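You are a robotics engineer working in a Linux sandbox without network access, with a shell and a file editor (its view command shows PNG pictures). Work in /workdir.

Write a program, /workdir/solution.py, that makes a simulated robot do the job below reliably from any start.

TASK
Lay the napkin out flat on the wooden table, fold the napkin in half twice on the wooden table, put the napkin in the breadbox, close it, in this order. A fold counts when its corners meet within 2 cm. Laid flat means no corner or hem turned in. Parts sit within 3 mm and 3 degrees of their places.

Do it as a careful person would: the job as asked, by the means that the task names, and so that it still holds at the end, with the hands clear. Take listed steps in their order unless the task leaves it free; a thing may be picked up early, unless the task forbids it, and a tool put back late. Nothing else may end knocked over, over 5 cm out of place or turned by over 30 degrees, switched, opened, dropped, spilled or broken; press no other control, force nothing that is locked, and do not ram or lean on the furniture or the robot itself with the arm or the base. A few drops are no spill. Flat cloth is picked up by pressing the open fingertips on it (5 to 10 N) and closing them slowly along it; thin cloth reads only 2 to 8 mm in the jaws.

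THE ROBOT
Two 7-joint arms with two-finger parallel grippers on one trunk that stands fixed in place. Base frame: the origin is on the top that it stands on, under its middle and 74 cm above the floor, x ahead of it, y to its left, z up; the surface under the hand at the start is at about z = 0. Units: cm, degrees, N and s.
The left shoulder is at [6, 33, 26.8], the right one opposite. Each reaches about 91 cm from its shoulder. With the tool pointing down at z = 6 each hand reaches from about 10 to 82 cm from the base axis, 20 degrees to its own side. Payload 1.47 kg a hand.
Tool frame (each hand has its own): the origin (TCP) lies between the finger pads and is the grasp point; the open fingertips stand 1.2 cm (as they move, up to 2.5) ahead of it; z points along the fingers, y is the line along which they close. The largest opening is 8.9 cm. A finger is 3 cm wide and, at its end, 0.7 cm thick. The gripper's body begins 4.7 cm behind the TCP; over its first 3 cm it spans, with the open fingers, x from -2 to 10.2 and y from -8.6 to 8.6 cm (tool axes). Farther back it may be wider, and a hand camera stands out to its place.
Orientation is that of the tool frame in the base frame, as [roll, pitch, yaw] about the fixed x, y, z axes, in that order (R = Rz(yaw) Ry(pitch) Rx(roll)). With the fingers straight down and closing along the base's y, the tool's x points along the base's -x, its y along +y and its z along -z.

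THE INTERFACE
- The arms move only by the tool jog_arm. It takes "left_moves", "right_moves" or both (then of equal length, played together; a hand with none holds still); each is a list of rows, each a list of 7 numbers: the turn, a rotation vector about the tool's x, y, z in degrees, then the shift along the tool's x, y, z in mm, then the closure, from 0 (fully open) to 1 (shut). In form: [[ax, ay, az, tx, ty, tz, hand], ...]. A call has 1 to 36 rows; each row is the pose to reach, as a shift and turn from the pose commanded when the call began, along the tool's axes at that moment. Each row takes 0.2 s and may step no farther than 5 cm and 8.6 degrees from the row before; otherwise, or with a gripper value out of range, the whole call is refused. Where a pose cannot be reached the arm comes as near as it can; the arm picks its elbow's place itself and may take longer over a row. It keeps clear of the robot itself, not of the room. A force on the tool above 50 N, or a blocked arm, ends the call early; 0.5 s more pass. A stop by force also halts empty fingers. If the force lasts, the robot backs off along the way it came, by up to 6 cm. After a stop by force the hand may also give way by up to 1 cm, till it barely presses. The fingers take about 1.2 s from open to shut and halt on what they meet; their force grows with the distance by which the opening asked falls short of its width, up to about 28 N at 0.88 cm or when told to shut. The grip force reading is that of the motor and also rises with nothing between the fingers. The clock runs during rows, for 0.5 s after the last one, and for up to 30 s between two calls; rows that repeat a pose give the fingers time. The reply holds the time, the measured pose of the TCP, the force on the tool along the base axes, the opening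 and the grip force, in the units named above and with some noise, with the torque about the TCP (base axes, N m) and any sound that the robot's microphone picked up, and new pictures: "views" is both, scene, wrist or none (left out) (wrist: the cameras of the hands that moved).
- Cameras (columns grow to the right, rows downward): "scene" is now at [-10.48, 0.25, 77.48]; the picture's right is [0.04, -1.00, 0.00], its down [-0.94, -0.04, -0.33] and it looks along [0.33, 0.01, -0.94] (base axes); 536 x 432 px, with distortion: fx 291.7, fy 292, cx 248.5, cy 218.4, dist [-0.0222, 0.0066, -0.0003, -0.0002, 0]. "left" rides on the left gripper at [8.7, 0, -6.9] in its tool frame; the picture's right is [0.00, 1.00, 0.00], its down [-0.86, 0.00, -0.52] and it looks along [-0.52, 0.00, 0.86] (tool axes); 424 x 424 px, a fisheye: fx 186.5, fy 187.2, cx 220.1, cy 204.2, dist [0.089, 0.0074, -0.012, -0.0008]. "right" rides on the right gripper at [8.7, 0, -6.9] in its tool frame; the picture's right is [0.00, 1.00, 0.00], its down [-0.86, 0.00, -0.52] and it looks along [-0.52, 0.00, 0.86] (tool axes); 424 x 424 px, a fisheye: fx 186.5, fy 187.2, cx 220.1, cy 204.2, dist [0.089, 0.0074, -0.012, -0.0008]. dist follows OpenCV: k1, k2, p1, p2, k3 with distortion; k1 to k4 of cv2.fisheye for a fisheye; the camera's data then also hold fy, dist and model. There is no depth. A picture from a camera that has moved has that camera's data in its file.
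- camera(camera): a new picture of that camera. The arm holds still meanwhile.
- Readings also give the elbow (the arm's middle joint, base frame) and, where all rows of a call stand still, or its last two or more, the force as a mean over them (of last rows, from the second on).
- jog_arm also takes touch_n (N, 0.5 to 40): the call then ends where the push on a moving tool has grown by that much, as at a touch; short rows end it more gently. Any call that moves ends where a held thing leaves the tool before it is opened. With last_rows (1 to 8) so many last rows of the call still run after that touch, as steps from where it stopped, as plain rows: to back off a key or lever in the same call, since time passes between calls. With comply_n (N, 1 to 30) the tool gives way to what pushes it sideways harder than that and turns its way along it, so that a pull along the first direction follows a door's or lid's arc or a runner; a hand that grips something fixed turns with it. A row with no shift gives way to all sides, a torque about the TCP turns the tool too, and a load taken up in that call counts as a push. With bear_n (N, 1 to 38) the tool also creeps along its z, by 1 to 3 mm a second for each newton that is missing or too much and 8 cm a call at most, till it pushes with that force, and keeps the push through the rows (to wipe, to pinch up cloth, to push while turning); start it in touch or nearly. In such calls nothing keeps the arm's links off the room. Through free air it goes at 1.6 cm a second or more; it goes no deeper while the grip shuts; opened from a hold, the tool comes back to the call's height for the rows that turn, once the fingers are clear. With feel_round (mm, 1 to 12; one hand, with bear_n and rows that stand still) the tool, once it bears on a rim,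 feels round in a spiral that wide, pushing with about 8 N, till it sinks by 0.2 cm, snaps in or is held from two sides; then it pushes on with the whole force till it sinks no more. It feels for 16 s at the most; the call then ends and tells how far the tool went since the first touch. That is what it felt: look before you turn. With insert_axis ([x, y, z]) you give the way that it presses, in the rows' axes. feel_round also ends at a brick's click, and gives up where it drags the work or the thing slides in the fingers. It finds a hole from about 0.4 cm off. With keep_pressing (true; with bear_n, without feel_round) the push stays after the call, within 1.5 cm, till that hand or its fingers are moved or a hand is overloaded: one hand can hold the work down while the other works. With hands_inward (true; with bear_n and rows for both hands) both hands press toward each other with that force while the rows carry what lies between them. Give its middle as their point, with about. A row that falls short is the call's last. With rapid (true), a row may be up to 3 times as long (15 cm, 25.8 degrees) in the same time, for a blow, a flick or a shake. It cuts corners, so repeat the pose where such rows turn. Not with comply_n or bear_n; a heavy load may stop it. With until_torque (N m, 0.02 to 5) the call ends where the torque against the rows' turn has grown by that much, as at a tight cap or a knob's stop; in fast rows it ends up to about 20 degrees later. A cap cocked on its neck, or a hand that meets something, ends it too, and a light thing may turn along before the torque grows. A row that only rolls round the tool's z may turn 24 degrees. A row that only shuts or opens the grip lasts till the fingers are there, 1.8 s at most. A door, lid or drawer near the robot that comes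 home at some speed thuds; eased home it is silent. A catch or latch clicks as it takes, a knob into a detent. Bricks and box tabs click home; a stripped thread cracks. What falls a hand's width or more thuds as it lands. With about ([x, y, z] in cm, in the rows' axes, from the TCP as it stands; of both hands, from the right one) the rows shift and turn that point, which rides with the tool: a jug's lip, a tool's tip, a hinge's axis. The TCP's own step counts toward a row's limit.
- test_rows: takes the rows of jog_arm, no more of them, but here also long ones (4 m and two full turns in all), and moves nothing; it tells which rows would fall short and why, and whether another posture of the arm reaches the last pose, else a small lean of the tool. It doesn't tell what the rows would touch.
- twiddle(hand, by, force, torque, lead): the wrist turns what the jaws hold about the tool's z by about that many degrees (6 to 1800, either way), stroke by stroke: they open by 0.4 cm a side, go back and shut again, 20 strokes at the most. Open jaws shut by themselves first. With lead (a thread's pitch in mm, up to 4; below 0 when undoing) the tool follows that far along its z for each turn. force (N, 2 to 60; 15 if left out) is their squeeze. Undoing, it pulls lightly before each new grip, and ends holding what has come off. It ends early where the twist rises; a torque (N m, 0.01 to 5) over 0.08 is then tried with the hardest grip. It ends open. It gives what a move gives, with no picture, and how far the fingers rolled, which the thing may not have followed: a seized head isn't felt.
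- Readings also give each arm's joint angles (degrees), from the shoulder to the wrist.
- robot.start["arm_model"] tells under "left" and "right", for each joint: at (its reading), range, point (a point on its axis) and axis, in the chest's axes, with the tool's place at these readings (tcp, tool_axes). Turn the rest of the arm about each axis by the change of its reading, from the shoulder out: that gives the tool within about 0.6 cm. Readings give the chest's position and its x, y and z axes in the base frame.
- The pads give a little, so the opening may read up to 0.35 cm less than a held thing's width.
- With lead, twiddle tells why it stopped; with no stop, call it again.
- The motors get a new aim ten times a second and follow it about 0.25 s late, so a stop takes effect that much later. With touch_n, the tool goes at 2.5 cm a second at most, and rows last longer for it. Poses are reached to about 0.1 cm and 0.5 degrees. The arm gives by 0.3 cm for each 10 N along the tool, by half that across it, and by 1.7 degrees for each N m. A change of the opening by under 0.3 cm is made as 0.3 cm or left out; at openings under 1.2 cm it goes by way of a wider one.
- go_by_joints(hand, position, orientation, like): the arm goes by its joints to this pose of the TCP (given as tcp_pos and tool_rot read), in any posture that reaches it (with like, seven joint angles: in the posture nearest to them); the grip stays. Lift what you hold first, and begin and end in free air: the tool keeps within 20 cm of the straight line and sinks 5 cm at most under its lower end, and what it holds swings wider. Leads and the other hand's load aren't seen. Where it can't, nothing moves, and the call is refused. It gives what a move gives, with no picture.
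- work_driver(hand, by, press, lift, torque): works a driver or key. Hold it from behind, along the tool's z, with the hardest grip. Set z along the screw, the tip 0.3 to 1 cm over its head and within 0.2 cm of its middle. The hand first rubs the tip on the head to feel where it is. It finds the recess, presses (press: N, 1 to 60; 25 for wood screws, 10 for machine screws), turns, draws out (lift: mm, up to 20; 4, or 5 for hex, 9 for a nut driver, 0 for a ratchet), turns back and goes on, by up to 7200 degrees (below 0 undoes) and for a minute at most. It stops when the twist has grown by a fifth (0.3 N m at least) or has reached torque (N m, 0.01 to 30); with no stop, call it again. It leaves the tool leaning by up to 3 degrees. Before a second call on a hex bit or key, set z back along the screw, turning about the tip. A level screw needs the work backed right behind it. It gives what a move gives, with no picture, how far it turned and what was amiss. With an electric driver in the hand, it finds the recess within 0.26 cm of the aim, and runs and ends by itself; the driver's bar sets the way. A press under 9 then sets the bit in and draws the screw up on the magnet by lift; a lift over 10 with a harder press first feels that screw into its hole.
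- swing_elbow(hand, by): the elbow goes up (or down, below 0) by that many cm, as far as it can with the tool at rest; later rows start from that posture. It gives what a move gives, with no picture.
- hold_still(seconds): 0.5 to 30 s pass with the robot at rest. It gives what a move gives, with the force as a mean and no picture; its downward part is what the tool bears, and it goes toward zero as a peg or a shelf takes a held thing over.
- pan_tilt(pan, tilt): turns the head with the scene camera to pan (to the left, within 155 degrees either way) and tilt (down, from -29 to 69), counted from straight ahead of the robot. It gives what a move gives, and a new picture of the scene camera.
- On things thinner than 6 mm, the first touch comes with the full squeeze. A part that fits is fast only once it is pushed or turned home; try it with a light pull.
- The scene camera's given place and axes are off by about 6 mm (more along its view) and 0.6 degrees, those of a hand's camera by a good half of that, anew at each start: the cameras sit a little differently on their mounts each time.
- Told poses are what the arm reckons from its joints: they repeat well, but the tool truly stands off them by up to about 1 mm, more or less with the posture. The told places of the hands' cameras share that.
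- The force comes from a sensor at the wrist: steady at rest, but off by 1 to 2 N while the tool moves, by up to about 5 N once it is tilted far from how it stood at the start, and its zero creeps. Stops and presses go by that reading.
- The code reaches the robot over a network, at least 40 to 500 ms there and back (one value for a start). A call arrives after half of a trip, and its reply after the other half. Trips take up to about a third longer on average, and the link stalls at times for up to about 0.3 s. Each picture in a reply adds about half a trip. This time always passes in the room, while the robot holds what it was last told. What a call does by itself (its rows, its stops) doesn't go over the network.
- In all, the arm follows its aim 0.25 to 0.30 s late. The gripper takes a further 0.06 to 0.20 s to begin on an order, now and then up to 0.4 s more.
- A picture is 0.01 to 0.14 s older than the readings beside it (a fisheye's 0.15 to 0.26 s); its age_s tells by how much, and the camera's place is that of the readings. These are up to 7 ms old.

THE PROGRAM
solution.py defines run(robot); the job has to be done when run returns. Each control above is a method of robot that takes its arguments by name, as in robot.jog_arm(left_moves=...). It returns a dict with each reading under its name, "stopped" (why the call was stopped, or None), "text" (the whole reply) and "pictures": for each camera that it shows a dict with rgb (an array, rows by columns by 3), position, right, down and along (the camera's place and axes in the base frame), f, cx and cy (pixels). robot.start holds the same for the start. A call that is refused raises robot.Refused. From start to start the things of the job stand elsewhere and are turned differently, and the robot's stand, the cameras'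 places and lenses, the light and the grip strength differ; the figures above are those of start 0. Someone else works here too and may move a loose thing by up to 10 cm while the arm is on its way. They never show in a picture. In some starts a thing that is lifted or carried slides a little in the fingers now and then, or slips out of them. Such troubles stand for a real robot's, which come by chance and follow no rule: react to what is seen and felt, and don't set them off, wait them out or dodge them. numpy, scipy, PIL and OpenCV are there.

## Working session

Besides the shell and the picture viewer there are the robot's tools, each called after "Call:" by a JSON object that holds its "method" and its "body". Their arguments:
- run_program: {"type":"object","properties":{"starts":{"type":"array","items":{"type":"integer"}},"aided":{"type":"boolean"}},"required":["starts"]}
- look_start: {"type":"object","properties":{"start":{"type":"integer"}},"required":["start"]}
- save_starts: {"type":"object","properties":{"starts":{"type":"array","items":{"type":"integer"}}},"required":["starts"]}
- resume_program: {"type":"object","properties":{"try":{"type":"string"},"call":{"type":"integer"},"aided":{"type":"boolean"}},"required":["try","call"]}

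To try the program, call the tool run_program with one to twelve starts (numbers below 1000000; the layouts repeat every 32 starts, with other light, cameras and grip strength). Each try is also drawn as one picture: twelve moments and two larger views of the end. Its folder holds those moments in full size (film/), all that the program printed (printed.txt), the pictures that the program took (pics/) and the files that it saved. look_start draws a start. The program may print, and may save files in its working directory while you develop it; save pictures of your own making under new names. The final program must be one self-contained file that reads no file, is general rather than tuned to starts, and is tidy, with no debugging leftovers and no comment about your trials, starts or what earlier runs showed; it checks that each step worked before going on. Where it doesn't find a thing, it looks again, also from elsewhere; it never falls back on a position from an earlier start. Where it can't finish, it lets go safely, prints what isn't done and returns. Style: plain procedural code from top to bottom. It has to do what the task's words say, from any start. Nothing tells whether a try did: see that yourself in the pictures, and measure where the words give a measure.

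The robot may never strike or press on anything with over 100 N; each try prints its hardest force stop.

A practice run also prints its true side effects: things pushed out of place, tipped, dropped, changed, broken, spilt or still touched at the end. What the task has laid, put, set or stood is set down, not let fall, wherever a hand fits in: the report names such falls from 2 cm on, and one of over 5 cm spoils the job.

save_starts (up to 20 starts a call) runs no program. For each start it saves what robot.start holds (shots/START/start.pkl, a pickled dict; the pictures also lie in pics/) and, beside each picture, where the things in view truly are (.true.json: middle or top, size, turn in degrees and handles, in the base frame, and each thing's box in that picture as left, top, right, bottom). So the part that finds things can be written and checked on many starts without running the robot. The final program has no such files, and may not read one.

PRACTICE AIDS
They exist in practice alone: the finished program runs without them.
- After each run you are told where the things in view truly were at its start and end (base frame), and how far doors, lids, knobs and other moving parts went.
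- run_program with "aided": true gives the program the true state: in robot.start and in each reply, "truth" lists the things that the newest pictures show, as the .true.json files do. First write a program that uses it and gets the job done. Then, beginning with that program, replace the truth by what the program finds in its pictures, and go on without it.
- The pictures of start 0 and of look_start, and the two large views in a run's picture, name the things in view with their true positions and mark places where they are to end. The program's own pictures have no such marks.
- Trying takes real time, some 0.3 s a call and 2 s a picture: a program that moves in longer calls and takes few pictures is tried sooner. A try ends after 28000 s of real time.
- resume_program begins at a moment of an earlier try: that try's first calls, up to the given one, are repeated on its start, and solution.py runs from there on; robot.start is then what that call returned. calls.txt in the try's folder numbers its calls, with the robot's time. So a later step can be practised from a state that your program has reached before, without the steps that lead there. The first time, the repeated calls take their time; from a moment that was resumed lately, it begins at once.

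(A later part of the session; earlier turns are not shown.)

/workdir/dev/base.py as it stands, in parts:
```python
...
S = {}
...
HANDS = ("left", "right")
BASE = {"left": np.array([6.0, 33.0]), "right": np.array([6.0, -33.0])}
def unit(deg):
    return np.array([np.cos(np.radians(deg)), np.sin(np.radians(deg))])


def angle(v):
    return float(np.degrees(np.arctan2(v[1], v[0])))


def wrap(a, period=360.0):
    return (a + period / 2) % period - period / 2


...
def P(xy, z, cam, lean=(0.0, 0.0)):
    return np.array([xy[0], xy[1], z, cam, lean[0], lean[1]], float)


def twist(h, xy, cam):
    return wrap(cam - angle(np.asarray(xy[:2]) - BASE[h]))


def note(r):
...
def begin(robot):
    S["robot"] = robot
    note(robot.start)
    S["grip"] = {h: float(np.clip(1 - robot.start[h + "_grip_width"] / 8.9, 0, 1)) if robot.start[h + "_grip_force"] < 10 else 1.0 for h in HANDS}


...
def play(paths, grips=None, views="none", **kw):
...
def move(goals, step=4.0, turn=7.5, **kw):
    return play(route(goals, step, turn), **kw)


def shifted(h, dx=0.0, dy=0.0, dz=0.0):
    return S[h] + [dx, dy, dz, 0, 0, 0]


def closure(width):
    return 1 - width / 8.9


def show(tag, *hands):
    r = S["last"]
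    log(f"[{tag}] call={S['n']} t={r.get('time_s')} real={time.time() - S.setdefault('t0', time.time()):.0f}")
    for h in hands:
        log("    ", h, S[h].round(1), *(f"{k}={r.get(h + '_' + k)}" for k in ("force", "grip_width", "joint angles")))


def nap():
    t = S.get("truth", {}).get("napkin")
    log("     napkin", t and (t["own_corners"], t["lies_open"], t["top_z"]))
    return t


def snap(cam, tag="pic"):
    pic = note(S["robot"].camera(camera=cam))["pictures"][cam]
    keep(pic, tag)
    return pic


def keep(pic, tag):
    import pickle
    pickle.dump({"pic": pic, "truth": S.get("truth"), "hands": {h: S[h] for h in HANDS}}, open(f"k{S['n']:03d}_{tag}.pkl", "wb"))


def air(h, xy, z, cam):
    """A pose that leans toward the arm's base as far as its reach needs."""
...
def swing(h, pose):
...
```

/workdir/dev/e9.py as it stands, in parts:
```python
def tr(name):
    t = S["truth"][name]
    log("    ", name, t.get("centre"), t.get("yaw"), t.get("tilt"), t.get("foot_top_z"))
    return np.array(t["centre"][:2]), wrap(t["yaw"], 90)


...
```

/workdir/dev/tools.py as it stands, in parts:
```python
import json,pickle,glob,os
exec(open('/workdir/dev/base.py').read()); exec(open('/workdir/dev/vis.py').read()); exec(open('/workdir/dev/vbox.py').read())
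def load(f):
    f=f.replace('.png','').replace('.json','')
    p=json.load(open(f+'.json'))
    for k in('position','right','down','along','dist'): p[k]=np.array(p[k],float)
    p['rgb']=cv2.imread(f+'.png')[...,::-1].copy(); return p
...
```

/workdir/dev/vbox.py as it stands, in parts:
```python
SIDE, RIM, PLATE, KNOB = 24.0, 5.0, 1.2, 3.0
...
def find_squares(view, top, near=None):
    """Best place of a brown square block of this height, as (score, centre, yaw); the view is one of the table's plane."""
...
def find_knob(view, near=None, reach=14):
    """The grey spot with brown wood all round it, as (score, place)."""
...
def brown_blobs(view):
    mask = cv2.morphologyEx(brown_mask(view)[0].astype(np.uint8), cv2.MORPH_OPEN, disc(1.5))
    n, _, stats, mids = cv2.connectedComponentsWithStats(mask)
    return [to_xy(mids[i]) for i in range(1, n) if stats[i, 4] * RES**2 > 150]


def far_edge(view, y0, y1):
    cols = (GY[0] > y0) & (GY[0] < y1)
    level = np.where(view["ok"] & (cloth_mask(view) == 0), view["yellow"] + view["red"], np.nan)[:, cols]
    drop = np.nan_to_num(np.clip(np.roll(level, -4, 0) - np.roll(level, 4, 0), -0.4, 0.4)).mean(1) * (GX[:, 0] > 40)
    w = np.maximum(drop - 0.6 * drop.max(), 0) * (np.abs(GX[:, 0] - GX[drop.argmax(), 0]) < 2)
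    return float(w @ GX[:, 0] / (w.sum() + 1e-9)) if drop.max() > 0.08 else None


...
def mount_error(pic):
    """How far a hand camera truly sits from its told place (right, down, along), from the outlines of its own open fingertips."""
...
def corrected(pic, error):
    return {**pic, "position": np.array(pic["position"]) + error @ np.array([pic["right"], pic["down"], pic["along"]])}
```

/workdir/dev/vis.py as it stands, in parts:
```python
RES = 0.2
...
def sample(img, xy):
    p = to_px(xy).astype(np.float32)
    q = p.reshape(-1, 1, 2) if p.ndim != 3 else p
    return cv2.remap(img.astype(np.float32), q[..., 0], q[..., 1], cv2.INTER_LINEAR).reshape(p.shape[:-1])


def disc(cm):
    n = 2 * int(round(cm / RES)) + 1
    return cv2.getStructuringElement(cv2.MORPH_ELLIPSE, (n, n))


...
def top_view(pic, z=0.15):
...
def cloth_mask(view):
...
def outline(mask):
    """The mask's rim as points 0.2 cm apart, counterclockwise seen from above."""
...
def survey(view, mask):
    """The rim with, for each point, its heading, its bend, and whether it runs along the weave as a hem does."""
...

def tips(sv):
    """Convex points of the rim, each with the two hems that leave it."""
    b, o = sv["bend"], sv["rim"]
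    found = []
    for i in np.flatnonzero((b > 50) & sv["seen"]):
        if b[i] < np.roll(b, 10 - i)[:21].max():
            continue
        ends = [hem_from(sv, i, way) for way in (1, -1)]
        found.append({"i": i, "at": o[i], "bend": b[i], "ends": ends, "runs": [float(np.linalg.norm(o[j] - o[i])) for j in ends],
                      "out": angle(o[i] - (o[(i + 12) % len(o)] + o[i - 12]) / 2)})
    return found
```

```bash
cd /workdir/dev; cat > main.py <<'EOF'


CLOTH = 33.0
BITE = 3.0


class Trouble(Exception):
    pass


def at(q, z):
    return np.r_[q[:2], z, q[3:]]


def off(q, xy, dz=0.0):
    return q + np.r_[xy, dz, 0, 0, 0]


def width(h):
    return S["last"][h + "_grip_width"]


def picture(h, tag):
    pic = corrected(note(S["robot"].camera(camera=h))["pictures"][h], S["mount"][h])
    keep(pic, tag)
    return pic


def go(h, pose, grip=None):
    """Through free air to the pose; by the joints if the elbow has wandered or the turn is long."""
    joints = S["last"][h + "_joint angles"]
    if abs(joints[2]) > 40 or abs(joints[4]) > 50 or abs(twist(h, pose, pose[3]) - twist(h, S[h], S[h][3])) > 150:
        swing(h, pose)
    return move({h: [pose, pose]}, turn=8.3, grips=None if grip is None else {h: grip})


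def rise(z=14):
    low = {h: at(S[h], z) for h in HANDS if S[h][2] < z - 3}
    if low:
        move(low)


def park_right():
    pose = P([30, S["box"][1] - 2], 20, -45)
    if np.abs(S["right"] - pose).max() > 1.5:
        go("right", pose, 0)


def zone():
    """The free stretch of table between the box and the lid."""
    half = lambda q: SIDE / 2 * np.abs(unit(q[2])).sum()
    return S["box"][1] + half(S["box"]), S["lid"][1] - half(S["lid"])


def update_things(view):
    for name, top in (("box", RIM), ("lid", PLATE)):
        score, centre, yaw = find_squares(view, top, S[name][:2])
        if score > 0.27:
            S[name] = np.r_[centre, wrap(yaw, 90)]


def look(tag, xy=None, z=27, cam=0):
    rise()
    park_right()
    go("left", P([37, zone()[0] + 20] if xy is None else xy, z, cam), 0)
    view = top_view(picture("left", tag), 0.2)
    show(tag); nap()
    return view


def survey_table():
    S["mount"] = {}
    move({"left": shifted("left", dz=0.2), "right": P([34, -12], 28, 150)}, grips={"left": 0, "right": 0})
    swing("right", P([34, -12], 24, -20))
    swing("left", P([37, 22], 30, 0))
    for h in HANDS:
        pic = snap(h, "mount")
        error, quality = mount_error(pic)
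        log("mount", h, error.round(2), round(quality, 2))
        S["mount"][h] = error if quality > 0.25 else np.zeros(3)
    for y in (45, 0, 25, 65):
        go("left", P([40, y], 30, 0))
        view = top_view(picture("left", "zone"), 0)
        score, knob = find_knob(view)
        for blob in brown_blobs(view):
            name = "lid" if score > 0.3 and np.linalg.norm(blob - knob) < 14 else "box"
            fit, centre, yaw = find_squares(view, PLATE if name == "lid" else RIM, blob)
            log("  blob", name, round(fit, 2), centre.round(1), yaw, round(score, 2))
            if fit > 0.3 and abs(centre[1] - y) < 42 and name not in S:
                S[name] = np.r_[centre, wrap(yaw, 90)]
        if "edge" not in S and far_edge(view, y - 20, y + 20):
            S["edge"] = far_edge(view, y - 20, y + 20) - 0.8
        if cloth_mask(view).any():
            S["seen"] = outline(cloth_mask(view)).mean(0)
        if all(k in S for k in ("box", "lid", "edge")):
            log("  table", S["box"], S["lid"], S["edge"], {k: t.get("centre", t.get("top")) for k, t in S.get("truth", {}).items()})
            return True
        if y == 45:
            go("right", P([30, -32], 26, -20))
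    return False


def over(xy):
    """Where the left hand best looks down on a place from."""
    out = np.asarray(xy) - BASE["left"]
    if xy[1] > 42 and xy[0] < 28:
        return BASE["left"] + unit(angle(out) - 5) * max(30, np.linalg.norm(out)), 22, angle(out) + 65
    return np.array([np.clip(xy[0], 34, 45), max(xy[1], -20)]), 27, 0


def find_napkin(tag):
    """A view with the whole napkin in it, and the napkin's rim."""
    places = [S.pop("seen", None), None, np.array([12.0, 58.0]), np.array([34.0, -10.0]), np.array([40.0, 55.0])]
    best = None
    for place in places:
        for _ in range(2):
            view = look(tag, *(() if place is None else over(place)))
            update_things(view)
            mask = cloth_mask(view)
            if mask.sum() * RES**2 < 25:
                break
            rim = survey(view, mask)
            if best is None or rim["seen"].mean() > best["seen"].mean():
                best = rim
            if rim["seen"].mean() > 0.93:
                return rim
            place = (rim["rim"].min(0) + rim["rim"].max(0)) / 2
        if best is not None:
            return best
    raise Trouble("the napkin is not in sight")


def surface(xy):
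    """Height of what lies under a fingertip here, or None where a finger can't press."""
    for name, inner, top in (("box", SIDE / 2 - 3, 0.6), ("lid", SIDE / 2 + 1, PLATE)):
        d = np.abs(np.array([unit(S[name][2]), unit(S[name][2] + 90)]) @ (xy - S[name][:2])).max()
        if d < inner:
            return None if name == "lid" and d < 5 else top
        if name == "box" and d < SIDE / 2 + 2:
            return None
    return None if xy[0] > S["edge"] + 0.3 else 0.0


def can_pinch(h, xy, out):
    heights = [surface(xy), surface(xy + 4.6 * unit(out))]
    r = np.linalg.norm(xy - BASE[h])
    crowded = min(np.linalg.norm(xy - BASE["right" if h == "left" else "left"]) - 13, np.linalg.norm(xy) - 14) < 0
    return None not in heights and heights[0] == heights[1] and (22 < r < 78) and not crowded


def hold(h, xy, z, cam):
    """Like air, and the right hand leans clear of the left arm where it passes under it."""
    pose = air(h, xy, z, cam)
    if h == "right" and xy[0] < 36:
        pose[5] = min(pose[5], -np.clip(xy[1] - 26, 0, 10))
    return pose


def pinch(bites, opening=4.6):
    """bites: for each hand, where its inner finger presses, the bearing to its outer finger, and its camera's bearing."""
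    poses = {}
    for h, (xy, out, cam) in bites.items():
        mid = xy + unit(out) * opening / 2
        lean = hold(h, mid, 3, cam)[4:]
        if np.linalg.norm(mid - BASE[h]) < 26:
            lean = (mid - BASE[h]) / np.linalg.norm(mid - BASE[h]) * 2 * (26 - np.linalg.norm(mid - BASE[h]))
        share = lean @ unit(cam) / (np.linalg.norm(lean) + 1e-9)
        poses[h] = P(mid, (surface(xy) or 0) + 3.3, cam, unit(cam) * np.linalg.norm(lean) * share / max(share**2, 0.4))
    for h in HANDS:
        if h in poses:
            go(h, at(poses[h], 12), closure(opening))
    if move(poses)["stopped"]:
        raise Trouble("a hand was stopped on its way down")
    widths = [opening] * 4 + list(np.linspace(opening, 0, 7)[1:]) + [0]
    play({h: [off(S[h], -unit(bites[h][1]) * (opening - w) * 0.45) + [0, 0, 0, 0.3 * (i % 2), 0, 0] for i, w in enumerate(widths)] for h in bites},
         grips={h: [closure(w) for w in widths] for h in bites}, bear_n=7)
    show("pinch", *bites)
    if any(width(h) < 0.1 for h in bites):
        raise Trouble("a pinch came up empty")


def carry(goals, step=4.0, **kw):
    r = move(goals, step, **kw)
    if (r["stopped"] and "touch_n" not in kw) or any(width(h) < 0.1 for h in goals):
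        show("lost", *goals)
        raise Trouble("the napkin was lost or a hand was stopped")


def let_go(hands):
    play({h: [S[h]] for h in hands}, grips={h: closure(3) for h in hands})


def smooth(outs):
    """Lets go, then pins each corner with one finger and strokes its tip flat with the other."""
    let_go(outs)
    q = {h: S[h].copy() for h in outs}
    for h in outs:
        if np.linalg.norm(q[h][4:]) < 3:
            q[h][4:] = -4 * unit(outs[h])
    move({h: shifted(h, dz=3) for h in outs}, step=2.5)
    move({h: [off(q[h], -unit(outs[h]) * 2.5, 2.5), off(q[h], -unit(outs[h]) * 2.5, 0.2)] for h in outs}, step=1.5, grips={h: closure(0.4) for h in outs})
    widths = [0.4] * 5 + list(np.linspace(0.4, 6.4, 8)[1:]) + [6.4]
    play({h: [off(S[h], unit(outs[h]) * (w - 0.4) * 0.5) for w in widths] for h in outs}, grips={h: [closure(w) for w in widths] for h in outs}, bear_n=3)
    move({h: shifted(h, dz=9) for h in outs}, step=2.5)


def recover():
    """Sets down whatever is still held and opens the hands."""
    held = [h for h in HANDS if S["grip"][h] > 0.97 and width(h) > 0.1]
    empty = [h for h in HANDS if h not in held]
    if empty:
        let_go(empty)
        move({h: shifted(h, dz=max(0.2, 16 - S[h][2])) for h in empty})
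    if len(held) == 1 and S[held[0]][2] > 7:
        h = held[0]
        if h == "left":
            park_right()
        else:
            go("left", P([40, zone()[0] + 45], 27, 0))
        middle = np.array([38, zone()[0] + 16])
        move({h: [air(h, middle, max(S[h][2], 30), S[h][3]), air(h, middle + [2, 10], 6, S[h][3])]})
    elif held and min(S[h][2] for h in held) > 7:
        shift = [38, zone()[0] + 22] - (S["left"][:2] + S["right"][:2]) / 2
        move({h: [off(S[h], shift), hold(h, S[h][:2] + shift, 7, S[h][3])] for h in held})
    if held:
        let_go(held)


def cam_for(h, xy, out, ends=(), away=None):
    """Of the two camera bearings that close along out, the one that twists the wrist least, here and at the ends of the carry."""
    def cost(cam):
        first = twist(h, xy, cam)
        worst = max([abs(first)] + [abs(first + turn - angle(p - BASE[h]) + angle(xy - BASE[h])) for p, turn in ends])
        return worst + 10 * max(0, worst - 150) - (0 if away is None else 70 * unit(cam) @ unit(away))
    return min((out + 90, out - 90), key=cost)


def drape(xy, out):
    """Hangs the napkin from one point and trails it across the table, so that its lowest corner lies free."""
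    cam = cam_for("left", xy, out)
    pinch({"left": (xy, out, cam)})
    trail()


def trail():
    h, (y0, y1) = "left", zone()
    end = np.array([S["edge"] - 7, min(y1 - 5, y0 + 38)])
    way = unit(52)
    start = end - 45 * way
    out = S[h][:2] - BASE[h]
    keep_twist = lambda p, z: air(h, p, z, angle(p - BASE[h]) + np.clip(twist(h, S[h], S[h][3]), -130, 130))
    path = [keep_twist(S[h][:2], 14), keep_twist(BASE[h] + unit(angle(out)) * np.clip(np.linalg.norm(out), 34, 45), 48)]
    if angle(out) > 20:
        path.append(keep_twist(BASE[h] + [36, 0], 52))
    cam = min((-38, 142), key=lambda c: abs(twist(h, end, c) - twist(h, S[h], S[h][3])))
    path += [air(h, start + 4 * way, 52, cam if cam < 0 else 85)]
    carry({h: path})
    carry({h: [air(h, start + s * way, z, cam if cam < 0 else 85 + 57 * s / 45) for s, z in ((1, 49), (21, 29), (39, 11), (45, 4))]}, 3.5)
    let_go([h])


def stretch(reach):
    line = unit(angle(S["left"][:2] - S["right"][:2]))
    carry({"left": off(S["left"], line * reach / 2), "right": off(S["right"], -line * reach / 2)}, 0.5, touch_n=2.5)
    show("taut", *HANDS)
    return np.linalg.norm(S["left"][:2] - S["right"][:2])


def abreast(mid, z, line, gap, cams):
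    """Both hands on a line of this bearing from the right one to the left one."""
    return {h: hold(h, mid + side * unit(line) * gap / 2, z, cams[h]) for h, side in (("left", 1), ("right", -1))}


def together(*stages):
    return {h: [s[h] for s in stages] for h in HANDS}


def spread(points, outs, side):
    """Takes the two ends of a hem, hangs the napkin from them and lays it out between the box and the lid. side: 1 if the cloth lies left of the line from right to left hand."""
    y0, y1 = zone()
    line = angle(points["left"] - points["right"])
    gap = np.linalg.norm(points["left"] - points["right"])
    x = min(S["edge"] - 3.3, 53)
    turns = {h: -line + {"left": 45, "right": 135}[h] - (outs[h] - line) % 180 for h in HANDS}
    ends = {"left": np.array([x, y0 + 36]), "right": np.array([x - 29, y0 + 36])}
    cams = {h: cam_for(h, points[h], outs[h], [(ends[h], turns[h]), (ends[h] - [0, 33], turns[h] / 2 - line / 2)]) for h in HANDS}
    pinch({h: (points[h], outs[h], cams[h]) for h in HANDS})
    if max(width(h) for h in HANDS) > 0.42:
        log("   double layer")
    cam_at = lambda t, u: {h: cams[h] - line * t + (turns[h] + line) * u for h in HANDS}
    mid, hang = (points["left"] + points["right"]) / 2, np.array([x - 14.5, y0 + 3])
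    inward = unit(line + 90 * side)
    first = np.clip(mid + 10 * inward, [32, y0 + 6], [44, y0 + 26])
    carry(together(abreast(mid, 7, line, gap - 0.5, cams), abreast(first, 22, line, gap - 0.5, cam_at(0, 0.3)),
                   abreast((first + hang) / 2, 36, line / 2, gap - 0.5, cam_at(0.5, 0.5)), abreast(hang, 39, 0, gap - 0.5, cam_at(1, 0.5))), 3.5)
    gap = stretch(8) - 0.5
    nap()
    if not 23 < gap < 33:
        raise Trouble("the hands don't hold the ends of one hem")
    way = [abreast(np.array([x - gap / 2, y0 + y]), z, 0, gap, cam_at(1, u)) for y, z, u in ((2.5, 37, 0.5), (9, 31.5, 0.55), (21, 19.5, 0.7), (33, 7.5, 1), (37.5, 3.2, 1))]
    carry(together(*way), 3)
    show("down", *HANDS)
    smooth({"right": 135, "left": 45})


def fan(points, outs):
    """Holds a corner and a point of a far hem taut and lays the napkin down, so that a whole hem lies free."""
    y0, y1 = zone()
    line = angle(points["left"] - points["right"])
    gap = np.linalg.norm(points["left"] - points["right"])
    ends = {"left": np.array([S["edge"] - 4, y0 + 40]), "right": np.array([S["edge"] - 4, y0 + 3])}
    cams = {h: cam_for(h, points[h], outs[h], [(ends[h], 90 - line), (ends[h] - [26, 0], 90 - line)]) for h in HANDS}
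    pinch({h: (points[h], outs[h], cams[h]) for h in HANDS})
    turned = {h: cams[h] + 90 - line for h in HANDS}
    mid, hang = (points["left"] + points["right"]) / 2, np.array([S["edge"] - 22, y0 + 21])
    carry(together(abreast(mid, 8, line, gap - 1, cams), abreast(hang, 37, 90, gap - 1.5, turned)))
    gap = stretch(14) - 1
    nap()
    y = min(y0 + 3 + gap / 2, y1 - 4.5 - gap / 2)
    way = [abreast(np.array([S["edge"] - x, y]), z, 90, gap, turned) for x, z in ((26, 33), (25, 29), (7, 11))]
    way.append(abreast(np.array([S["edge"] - 3.5, y + 1]), 4.2, 90, gap - 2, turned))
    if way[-1]["right"][1] < y0 + 3:
        way[-1]["right"][1] = y0 + 3
    carry(together(*way), 3)
    show("down", *HANDS)
    let_go(HANDS)


def corner_near(rim, guess, out, span=7.0):
    """Where the two edges that leave a corner meet, or None if they aren't seen."""
    normals, levels = [], []
    for side in (1, -1):
        t, n = unit(out + 180 + 45 * side), unit(out - 45 * side)
        s, d = (rim - guess) @ t, (rim - guess) @ n
        near = (s > 2.5) & (s < span) & (np.abs(d) < np.minimum(s - 0.5, 3.5))
        if near.sum() < 10:
            return None
        normals.append(n)
        levels.append(guess @ n + np.median(d[near]))
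    return np.linalg.solve(normals, levels)


def rectangle(rim):
    """The corners of a roughly oblong rim by their bearings, its yaw, its four sides, and how far each corner's tip falls short."""
    box = cv2.boxPoints(cv2.minAreaRect(rim.astype(np.float32))).astype(float)
    yaw = wrap(angle(box[1] - box[0]), 90)
    corners, short = {}, {}
    for out in (45, 135, -135, -45):
        c = box[np.argmax(box @ unit(out + yaw))]
        for _ in range(2):
            better = corner_near(rim, c, out + yaw, 9)
            c = c if better is None else better
        corners[out], short[out] = c, c @ unit(out + yaw) - (rim @ unit(out + yaw)).max()
    c = list(corners.values())
    sides = np.linalg.norm(np.array(c) - np.roll(c, -1, 0), axis=1)
    area = cv2.contourArea(rim.astype(np.float32))
    log("   rect", {k: v.round(1).tolist() for k, v in corners.items()}, "yaw", round(yaw), "sides", sides.round(1), "short", np.round(list(short.values()), 1), "area", round(area))
    return {"corners": corners, "yaw": yaw, "sides": sides, "short": max(short.values()), "area": area}


def lies_flat(r):
    return r["sides"].min() > CLOTH - 1.6 and r["short"] < 1.7 and r["area"] > 0.94 * CLOTH**2


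def best_hem(sv):
    """The best whole hem on the rim that the two hands can take: their points, bearings and the cloth's side."""
    o, n = sv["rim"], len(sv["rim"])
    ends = [t["i"] for t in tips(sv, 35)]
    best = (0, None)
    for i in ends:
        for j in ends:
            run = np.arange(i, i + (j - i) % n) % n
            length, chord = 0.2 * len(run), np.linalg.norm(o[j] - o[i])
            if not 26 < length < 38 or chord < max(0.85 * length, 25.5) or chord > 35:
                continue
            share = sv["hem"][run[10:-10]].mean()
            score = share - 0.04 * abs(chord - 32.3) + min(sv["bend"][i], 80) / 400 + min(sv["bend"][j], 80) / 400
            grips = []
            for k, way in ((i, 1), (j, -1)):
                along = angle(o[(k + 35 * way) % n] - o[(k + 5 * way) % n])
                opening = np.clip(180 - sv["bend"][k], 50, 90)
                out = along + 180 + way * opening / 2
                grips.append((o[k] - unit(out) * 2.6, out))
            log("   hem?", o[i].round(1), o[j].round(1), round(chord, 1), round(share, 2), round(score, 2))
            for (right, left), side in ((grips, 1), (grips[::-1], -1)):
                line = angle(left[0] - right[0])
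                cost = 0.001 * abs(line) + 0.005 * max(0, right[0][1] - 28)
                if share > 0.6 and -30 < line < 150 and can_pinch("right", *right) and can_pinch("left", *left) and score - cost > best[0]:
                    best = (score - cost, ({"right": right[0], "left": left[0]}, {"right": right[1], "left": left[1]}, side))
    return best[1]


def best_fan(sv):
    """On a trailed napkin, its head and a point of a hem that leaves its tail."""
    o, n = sv["rim"], len(sv["rim"])
    found = tips(sv, 45)
    if len(found) < 2:
        return None
    head, tail = max(found, key=lambda t: t["at"] @ unit(65)), min(found, key=lambda t: t["at"] @ unit(65))
    length = np.linalg.norm(head["at"] - tail["at"])
    log("   fan?", head["at"].round(1), tail["at"].round(1), round(length, 1), np.round(tail["runs"], 1))
    left = head["at"] - unit(head["out"]) * 2.6
    if length < 40 or not can_pinch("left", left, head["out"]):
        return None
    best = (0, None)
    for way, end in zip((1, -1), tail["ends"]):
        run = ((end - tail["i"]) * way) % n
        for k in range(30, min(run - 7, 85)):
            j = (tail["i"] + way * k) % n
            out = sv["heading"][j] - 90
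            right = o[j] - unit(out) * 1.8
            if sv["hem"][j] and k > best[0] and can_pinch("right", right, out) and 5 < angle(left - right) < 140:
                best = (k, ({"right": right, "left": left}, {"right": out, "left": head["out"]}))
    log("      at", best[0] * 0.2)
    return best[1]


def best_tip(sv):
    """The point to hang the napkin from: a corner if one shows, else whatever stands out farthest."""
    o = sv["rim"]
    centre = o.mean(0)
    options = [(t["at"], t["out"], min(t["bend"], 100) / 10 + 0.5 * np.minimum(t["runs"], 12).sum()) for t in tips(sv, 40)]
    options += [(o[i], sv["heading"][i] - 90, -10) for i in range(0, len(o), 10)]
    options += [(p + unit(out) * 2.4, out, -30) for p in (centre + o[::20]) / 2 for out in (0, 90)]
    options = [(p - unit(out) * 2.4, out, score + 0.5 * np.linalg.norm(p - centre) - 12 * sum(np.linalg.norm(p - q) < 6 for q in S["used"][-2:])) for p, out, score in options]
    options = [t for t in options if can_pinch("left", t[0], t[1])]
    if not options:
        raise Trouble("no part of the napkin can be reached")
    return max(options, key=lambda t: t[2])[:2]


def lay_flat():
    """Works the napkin open until it lies flat, and gives its rectangle."""
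    while S["rounds"] > 0:
        S["rounds"] -= 1
        try:
            sv = find_napkin("u%02d" % (20 - S["rounds"]))
            r = rectangle(sv["rim"])
            if lies_flat(r):
                return r
            hem, pair = best_hem(sv), best_fan(sv)
            if hem:
                log("-> spread", hem)
                spread(*hem)
            elif pair:
                log("-> fan", pair)
                fan(*pair)
            else:
                xy, out = best_tip(sv)
                log("-> drape", xy.round(1), round(out))
                S["used"] = [xy, np.array([S["edge"] - 7, zone()[0] + 38])]
                drape(xy, out)
        except Trouble as e:
            log("   trouble:", e)
            recover()
    return None


def turn_over(tag, targets, outs, cams, height):
    """Carries the held corners in an arc onto their partners, which the hands' cameras find again on the way."""
    start = {h: S[h] for h in HANDS}
    gap = np.linalg.norm(start["left"][:2] - start["right"][:2])

    def ends():
        p = {h: targets[h] - unit(outs[h]) * (BITE - 0.3) for h in HANDS}
        return abreast((p["left"] + p["right"]) / 2, 3.3, angle(p["left"] - p["right"]), gap, cams)

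    end = ends()
    carry({h: [start[h] + (end[h] - start[h]) * t + [0, 0, z - (start[h][2] - 3.3) * (1 - t), 0, 0, 0] for t, z in ((0.08, 5), (0.4, height), (0.6, height), (0.72, 7), (0.72, 7))] for h in HANDS}, 2.5)
    for h in HANDS:
        view = top_view(picture(h, tag + "m"), 0.2)
        rim = outline(cloth_mask(view))
        rim = rim[(sample(cv2.erode(view["ok"].astype(np.uint8), disc(0.4)), rim) > 0.5) & (np.linalg.norm(rim - targets[h], axis=1) < 10)] if len(rim) else rim
        found = corner_near(rim, targets[h], outs[h], 6.5)
        found = found if found is None else corner_near(rim, found, outs[h], 6.5)
        log("   target", h, targets[h].round(1), None if found is None else found.round(1))
        if found is not None:
            targets[h] = found
    nap()
    end = ends()
    carry({h: [at(S[h] * 0.25 + end[h] * 0.75, 5.2), end[h], end[h]] for h in HANDS}, 2.5)
    show("down", *HANDS)
    picture("right", tag + "d"); nap()
    smooth(outs)


def fold_once(r):
    c, yaw = r["corners"], r["yaw"]
    pinch({"right": (c[135] - unit(135 + yaw) * BITE, 150 + yaw, 60 + yaw), "left": (c[45] - unit(45 + yaw) * BITE, 45 + yaw, -45 + yaw)})
    picture("right", "Ap"); nap()
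    turn_over("A", {"right": c[-135], "left": c[-45]}, {"right": -135 + yaw, "left": -45 + yaw}, {"right": -45 + yaw, "left": 45 + yaw}, 9)
    return rectangle(outline(cloth_mask(look("half", [37, zone()[0] + 14], 22))))


def take_far_end(r):
    c, yaw = r["corners"], r["yaw"]
    right = c[-45] - unit(-45 + yaw) * (BITE + 0.5)
    cam = max(-135 + yaw, angle(right - BASE["right"]) - 162)
    pinch({"right": (right, cam + 90, cam), "left": (c[45] - unit(45 + yaw) * (BITE + 0.5), 45 + yaw, 135 + yaw)}, 5.2)


def fold_again(r):
    c, yaw = r["corners"], r["yaw"]
    take_far_end(r)
    picture("right", "Bp"); nap()
    pull = max(0.0, 28.5 - c[135][0]) * unit(yaw)
    carry({h: [off(S[h], 0.15 * pull, 4), off(S[h], 0.9 * pull, 5)] for h in HANDS}, 2.5)
    turn_over("B", {"right": c[-135] + pull, "left": c[135] + pull}, {"right": -135 + yaw, "left": 135 + yaw}, {"right": -45 + yaw, "left": 45 + yaw}, 9)
    return rectangle(outline(cloth_mask(look("quarter", [36, zone()[0] + 14], 18))))


def stow(r):
    take_far_end(r)
    picture("right", "Cp"); nap()
    gap, line = np.linalg.norm(S["left"][:2] - S["right"][:2]), angle(S["left"][:2] - S["right"][:2])
    mid, box, ahead = (S["left"][:2] + S["right"][:2]) / 2, S["box"][:2], unit(S["box"][2])
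    cams = {h: S[h][3] for h in HANDS}
    turned = {h: cams[h] + 90 + S["box"][2] - line for h in HANDS}
    carry(together(abreast(mid - [1, 0], 8, line, gap, cams), abreast(mid - [8, 0], 19, line, gap, cams), abreast(mid - [9, 3], 24, line, gap, cams),
                   abreast(box - 8.5 * ahead, 24, 90 + S["box"][2], gap, turned)), 2.0)
    picture("right", "Ch"); nap()
    carry(together(*[abreast(box + s * ahead, z, 90 + S["box"][2], gap, turned) for s, z in ((-9, 19), (-7, 15.8), (2, 7), (5.8, 4.2))]), 2.0)
    show("down", *HANDS)
    picture("right", "Cd"); nap()
    smooth({"right": turned["right"] + 90, "left": turned["left"] - 90})
    rise()
    go("right", P([28, S["box"][1] - 22], 26, -45), 0)
    go("left", P(box - [4, 0], 19, 0), 0)
    pic = picture("left", "stowed"); nap()
    rectangle(outline(cloth_mask(top_view(pic, 1.0))))
    return pic


def run(robot):
    begin(robot)
    S["rounds"], S["used"] = 7, []
    if not survey_table():
        print("not found")
        return
    r = lay_flat()
    if r is None:
        look("last")
        return
    try:
        stow(fold_again(fold_once(r)))
    except Trouble as e:
        log("   trouble:", e)
        recover()
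        look("last")
EOF
python - <<'EOF'
s=open('/workdir/dev/vis.py').read()
s=s.replace("def tips(sv):","def tips(sv, least=50):").replace("(b > 50) & sv","(b > least) & sv")
open('/workdir/dev/vis.py','w').write(s)
EOF
cat > /tmp/v7.py <<'EOF'
exec(open('/workdir/dev/tools.py').read()); exec(open('/workdir/dev/main.py').read())
log=print
for f in sorted(glob.glob('/workdir/runs/006_*/k*_flat.pkl')+glob.glob('/workdir/runs/01[0-2]_start8/k*flat.pkl')):
    d=pickle.load(open(f,'rb')); tr=d['truth']
    e,q=mount_error(d['pic']) if '006' not in f else (np.zeros(3),0)
    S['box']=np.r_[tr['breadbox']['centre'][:2],0]; S['lid']=np.r_[tr['breadbox lid']['centre'][:2],0]; S['edge']=S['box'][0]+16; S['used']=[]
    v=top_view(corrected(d['pic'],e),0.2); sv=survey(v,cloth_mask(v))
    print(f,e.round(2),round(q,2),tr['napkin']['own_corners'],tr['napkin']['lies_open'],sv['seen'].mean().round(2))
    r=rectangle(sv['rim']); print('   ',lies_flat(r),best_hem(sv))
EOF
python /tmp/v7.py
```

```text
/workdir/runs/006_start0/k040_flat.pkl [0. 0. 0.] 0 [[51.0, 33.9, 0.1], [49.0, 4.3, 1.5], [43.3, 1.5, 0.1], [55.6, 11.2, -0.2]] 0.27 0.79
   rect {45: [60.9, 32.2], 135: [46.2, 32.5], -135: [37.2, -4.9], -45: [55.2, -8.4]} yaw -8 sides [14.7 38.5 18.3 41. ] short [6.6 1.  0.9 8.8] area 397
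    False None
/workdir/runs/006_start1/k041_flat.pkl [0. 0. 0.] 0 [[56.0, 36.8, 0.6], [63.4, 5.0, -1.9], [47.8, 18.4, 0.1], [62.0, 3.4, -0.9]] 0.34 1.0
   rect {45: [62.8, 35.7], 135: [45.6, 35.4], -135: [46.5, 0.6], -45: [62.5, 2.4]} yaw 1 sides [17.2 34.8 16.1 33.3] short [ 5.   6.6  1.7 -0.4] area 400
   hem? [55.5 35.6] [46.4  3.1] 33.7 0.13 0.43
    False None
/workdir/runs/006_start17/k040_flat.pkl [0. 0. 0.] 0 [[61.0, 25.8, -2.3], [55.2, 12.0, 2.2], [50.7, 3.4, 0.1], [56.5, 8.5, 0.1]] 0.21 0.96
   rect {45: [62.0, 26.6], 135: [52.8, 29.3], -135: [46.0, 4.9], -45: [54.5, 2.9]} yaw -12 sides [ 9.5 25.4  8.7 24.9] short [-1.7  3.9  0.6  0.9] area 250
   hem? [61.3 29.4] [47.   4.6] 28.6 0.09 0.34
    False None
/workdir/runs/006_start18/k041_flat.pkl [0. 0. 0.] 0 [[25.5, 10.7, 0.1], [26.8, 44.3, 0.5], [58.5, 43.5, 0.5], [50.5, 16.9, 0.1]] 0.81 1.0
   rect {45: [56.1, 42.1], 135: [26.6, 44.6], -135: [25.5, 11.9], -45: [55.0, 12.5]} yaw -2 sides [29.6 32.8 29.5 29.7] short [-2.9  0.4  0.4  1.9] area 940
   hem? [28.1 45.2] [26.  11.8] 33.4 1.0 1.36
   hem? [26.  11.8] [53.9 14.1] 28.0 1.0 1.2
   hem? [53.9 14.1] [58.2 43.9] 30.2 0.63 0.92
   hem? [58.2 43.9] [28.1 45.2] 30.2 0.81 1.12
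    False ({'right': array([27.81089464, 13.67985211]), 'left': array([29.48577637, 43.00414458])}, {'right': np.float64(225.0), 'left': np.float64(123.21161876285281)}, -1)
/workdir/runs/006_start2/k041_flat.pkl [0. 0. 0.] 0 [[52.9, 34.5, 0.4], [47.5, 7.0, 0.1], [49.0, -0.2, 0.1], [44.3, 8.9, 0.1]] 0.24 0.76
   rect {45: [60.7, 31.3], 135: [48.7, 32.9], -135: [38.0, -3.5], -45: [47.0, -6.5]} yaw -16 sides [12.1 37.9  9.5 40.2] short [ 5.8  1.1 -0.6  2.9] area 300
    False None
/workdir/runs/006_start3/k040_flat.pkl [0. 0. 0.] 0 [[56.5, 23.0, -3.3], [48.7, 5.1, 4.4], [32.9, 5.8, 0.7], [50.3, 4.9, 3.5]] 0.19 1.0
   rect {45: [63.0, 20.7], 135: [51.4, 27.6], -135: [37.8, 6.7], -45: [45.9, -3.2]} yaw -36 sides [13.5 24.9 12.8 29.3] short [ 4.1  2.9 -4.4  5.7] area 232
    False None
/workdir/runs/006_start5/k041_flat.pkl [0. 0. 0.] 0 [[15.6, 5.5, 0.5], [22.8, 29.9, 0.1], [52.9, 33.1, 0.1], [48.4, 1.0, 0.4]] 0.81 0.88
   rect {45: [52.0, 30.9], 135: [22.2, 33.8], -135: [16.5, 5.4], -45: [48.4, 0.9]} yaw -6 sides [29.9 28.9 32.2 30.3] short [-1.8  2.   1.8  0.1] area 920
   hem? [52.  33.4] [23.8 32.4] 28.2 0.82 1.05
   hem? [48.2  1. ] [52.  33.4] 32.6 1.0 1.39
    False ({'right': array([46.78747309,  3.19806006]), 'left': array([50.53419821, 31.20427749])}, {'right': np.float64(302.28435445730867), 'left': np.float64(56.962549033241814)}, 1)
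/workdir/runs/006_start8/k040_flat.pkl [0. 0. 0.] 0 [[59.0, 42.4, 0.5], [55.5, 11.7, 1.6], [22.1, 12.7, 0.1], [26.5, 43.2, 0.1]] 0.9 1.0
   rect {45: [56.8, 43.0], 135: [25.7, 43.9], -135: [23.1, 12.4], -45: [55.9, 11.4]} yaw -2 sides [31.2 31.7 32.8 31.7] short [0.  0.5 0.5 0.6] area 1015
   hem? [57.  42.7] [26.  43.5] 31.1 0.99 1.34
   hem? [26.  43.5] [23.3 13. ] 30.6 1.0 1.33
   hem? [23.3 13. ] [55.8 12.2] 32.5 1.0 1.39
   hem? [55.8 12.2] [57.  42.7] 30.4 0.98 1.3
    False ({'right': array([25.34839094, 14.64804409]), 'left': array([53.87721766, 13.99937017])}, {'right': np.float64(219.09411793185754), 'left': np.float64(-42.30846385702051)}, 1)
/workdir/runs/010_start8/k013_Aflat.pkl [-0.18  0.58 -0.62] 0.55 [[52.5, 6.0, 0.1], [52.2, 39.7, 0.1], [20.6, 39.3, 1.4], [20.1, 8.7, 0.6]] 0.96 1.0
   rect {45: [53.5, 40.4], 135: [19.5, 42.0], -135: [18.8, 8.9], -45: [52.3, 6.4]} yaw -2 sides [34.  33.1 33.6 34.1] short [1.3 1.5 0.8 0. ] area 1134
   hem? [52.5 39.4] [20.2 40.6] 32.3 0.96 1.32
   hem? [20.2 40.6] [19.2  9.6] 31.0 0.98 1.29
   hem? [19.2  9.6] [52.4  6.5] 33.4 1.0 1.36
   hem? [52.4  6.5] [52.5 39.4] 32.9 1.0 1.37
    True ({'right': array([21.27843702, 11.14496718]), 'left': array([50.56410233,  8.30738433])}, {'right': np.float64(215.20947474593683), 'left': np.float64(315.7790972812793)}, 1)
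/workdir/runs/010_start8/k025_Bflat.pkl [-0.18  0.6  -0.66] 0.55 [[50.2, 37.9, 1.2], [49.3, 10.8, 0.1], [18.1, 7.0, 0.1], [20.5, 39.6, 1.1]] 0.94 1.0
   rect {45: [52.9, 39.7], 135: [19.1, 41.1], -135: [17.8, 6.7], -45: [51.7, 6.7]} yaw -2 sides [33.7 34.3 33.9 33. ] short [1.5 1.3 1.2 2.2] area 1133
   hem? [51.1 39.2] [19.6 39.4] 31.5 0.93 1.21
   hem? [19.6 39.4] [18.4  7.8] 31.5 1.0 1.33
   hem? [18.4  7.8] [51.4  9.4] 33.1 0.82 1.14
   hem? [51.4  9.4] [51.1 39.2] 29.9 0.96 1.17
    False ({'right': array([21.71091289, 37.78722137]), 'left': array([49.0742496 , 37.60880456])}, {'right': np.float64(142.94757565894588), 'left': np.float64(398.61438049290854)}, -1)
/workdir/runs/010_start8/k037_Cflat.pkl [-0.18  0.58 -0.62] 0.55 [[54.8, 16.3, 0.1], [45.6, 34.1, 0.2], [20.9, 39.3, 1.5], [25.3, 8.3, 0.1]] 0.84 1.0
   rect {45: [51.9, 42.2], 135: [20.0, 40.7], -135: [24.0, 7.8], -45: [54.3, 12.3]} yaw 7 sides [31.9 33.2 30.6 30. ] short [3.6 0.  1.5 1. ] area 1001
   hem? [19.3 39.6] [23.9  9.9] 30.1 0.95 1.25
   hem? [23.9  9.9] [55.2 15.9] 31.8 0.87 1.24
    False ({'right': array([25.95297915, 11.50058038]), 'left': array([52.62116766, 16.29465925])}, {'right': np.float64(218.5331575675009), 'left': np.float64(-9.82649011295959)}, 1)
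/workdir/runs/011_start8/k013_Aflat.pkl [-0.18  0.58 -0.64] 0.55 [[53.0, 6.8, 0.2], [52.7, 40.7, 0.1], [20.9, 41.9, 1.3], [19.9, 9.6, 1.0]] 0.97 1.0
   rect {45: [54.0, 41.3], 135: [19.6, 43.0], -135: [19.0, 9.0], -45: [52.9, 7.1]} yaw -2 sides [34.4 34.  33.9 34.2] short [1.2 0.9 0.8 0. ] area 1158
   hem? [52.9 40.6] [20.3 42.4] 32.7 0.98 1.36
   hem? [20.3 42.4] [19.6  9.6] 32.8 1.0 1.36
   hem? [19.6  9.6] [52.7  7. ] 33.3 1.0 1.35
   hem? [52.7  7. ] [52.9 40.6] 33.5 1.0 1.35
    True ({'right': array([21.55092553, 11.24832668]), 'left': array([50.83557417,  8.82063369])}, {'right': np.float64(220.55966718673022), 'left': np.float64(316.9238297481778)}, 1)
/workdir/runs/011_start8/k027_Bflat.pkl [-0.18  0.6  -0.67] 0.55 [[52.2, 39.8, 1.7], [53.8, 41.7, 0.1], [20.8, 42.2, 1.0], [21.7, 41.5, 1.5]] 0.49 1.0
   rect {45: [54.6, 41.8], 135: [20.3, 43.5], -135: [19.6, 26.3], -45: [54.1, 25.5]} yaw -3 sides [34.3 17.2 34.5 16.3] short [ 0.7  0.9 -0.2  0.4] area 578
   hem? [53.8 41.5] [20.4 41.8] 33.4 0.99 1.31
    False ({'right': array([22.39916209, 40.16919677]), 'left': array([51.9004075 , 39.76905236])}, {'right': np.float64(140.2559737577631), 'left': np.float64(402.11380916504413)}, -1)
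/workdir/runs/011_start8/k043_Cflat.pkl [-0.18  0.6  -0.66] 0.54 [[52.2, 39.8, 1.7], [53.8, 41.7, 0.1], [20.8, 42.1, 1.0], [21.7, 41.5, 1.5]] 0.49 1.0
   rect {45: [54.6, 41.8], 135: [20.3, 43.4], -135: [19.6, 26.3], -45: [54.1, 25.4]} yaw -3 sides [34.3 17.1 34.5 16.4] short [ 0.7  0.9 -0.2  0.3] area 578
   hem? [53.8 41.7] [20.4 41.9] 33.4 0.99 1.32
    False ({'right': array([22.40951088, 40.25329522]), 'left': array([51.7794958 , 39.99830556])}, {'right': np.float64(140.61401396050374), 'left': np.float64(400.4988994143408)}, -1)
/workdir/runs/011_start8/k057_Dflat.pkl [-0.17  0.58 -0.62] 0.57 [[52.2, 39.8, 1.7], [53.8, 41.7, 0.1], [20.8, 42.1, 1.0], [21.7, 41.5, 1.5]] 0.49 0.85
   rect {45: [50.7, 42.2], 135: [17.9, 40.4], -135: [21.3, 26.0], -45: [54.0, 28.1]} yaw 6 sides [32.8 14.8 32.8 14.5] short [ 2.1  8.4  0.1 -0.1] area 367
    False None
/workdir/runs/012_start8/k017_Aflat.pkl [-0.17  0.58 -0.62] 0.55 [[55.3, 12.3, 0.7], [54.1, 41.0, 0.1], [21.9, 40.7, 1.4], [23.4, 9.0, 1.0]] 0.9 1.0
   rect {45: [54.6, 41.3], 135: [20.9, 41.4], -135: [21.4, 9.6], -45: [55.4, 9.8]} yaw 2 sides [33.7 31.8 34.  31.5] short [0.6 0.4 0.6 0.4] area 1064
   hem? [54.  40.9] [21.5 41.4] 32.5 1.0 1.39
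   hem? [21.5 41.4] [23.4  8.7] 32.7 0.9 1.28
   hem? [23.4  8.7] [55.2 10.4] 31.8 0.87 1.25
   hem? [55.2 10.4] [54.  40.9] 30.4 1.0 1.32
    True ({'right': array([23.30559728, 39.49740168]), 'left': array([52.25332237, 38.97836475])}, {'right': np.float64(132.98307311144166), 'left': np.float64(46.40313737662399)}, -1)
/workdir/runs/012_start8/k036_Bflat.pkl [-0.18  0.6  -0.67] 0.56 [[54.1, 28.7, 0.1], [54.6, 28.5, 0.1], [21.1, 29.7, 0.6], [21.9, 31.1, 0.1]] 0.48 1.0
   rect {45: [54.8, 30.2], 135: [20.6, 31.6], -135: [20.1, 14.6], -45: [54.4, 14.2]} yaw -2 sides [34.2 17.  34.3 16. ] short [ 0.4  0.9 -0.   0.1] area 571
   hem? [53.5 31. ] [21.9 31.6] 31.6 1.0 1.33
    False ({'right': array([23.63201572, 29.65588734]), 'left': array([51.91700759, 28.92231089])}, {'right': np.float64(131.08939101526605), 'left': np.float64(51.36189085854977)}, -1)
/workdir/runs/012_start8/k056_Cflat.pkl [-0.17  0.58 -0.61] 0.53 [[14.1, 18.5, 1.0], [25.8, 19.3, 0.4], [19.7, 29.1, 0.1], [18.9, 30.2, 0.1]] 0.29 0.93
   rect {45: [29.2, 33.0], 135: [14.1, 28.8], -135: [16.9, 7.9], -45: [34.2, 13.4]} yaw 14 sides [15.7 21.1 18.1 20.3] short [1.  3.2 0.7 0.8] area 329
    False None
/workdir/runs/012_start8/k069_Dflat.pkl [-0.17  0.6  -0.65] 0.49 [[13.1, 21.0, 1.2], [24.6, 20.6, 0.5], [19.4, 29.7, 0.2], [19.3, 31.7, 0.1]] 0.28 0.74
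   rect {45: [29.9, 32.9], 135: [15.7, 31.5], -135: [19.3, 14.2], -45: [32.6, 14.8]} yaw 8 sides [14.3 17.7 13.3 18.3] short [2.  2.1 3.6 0.4] area 213
    False None
```

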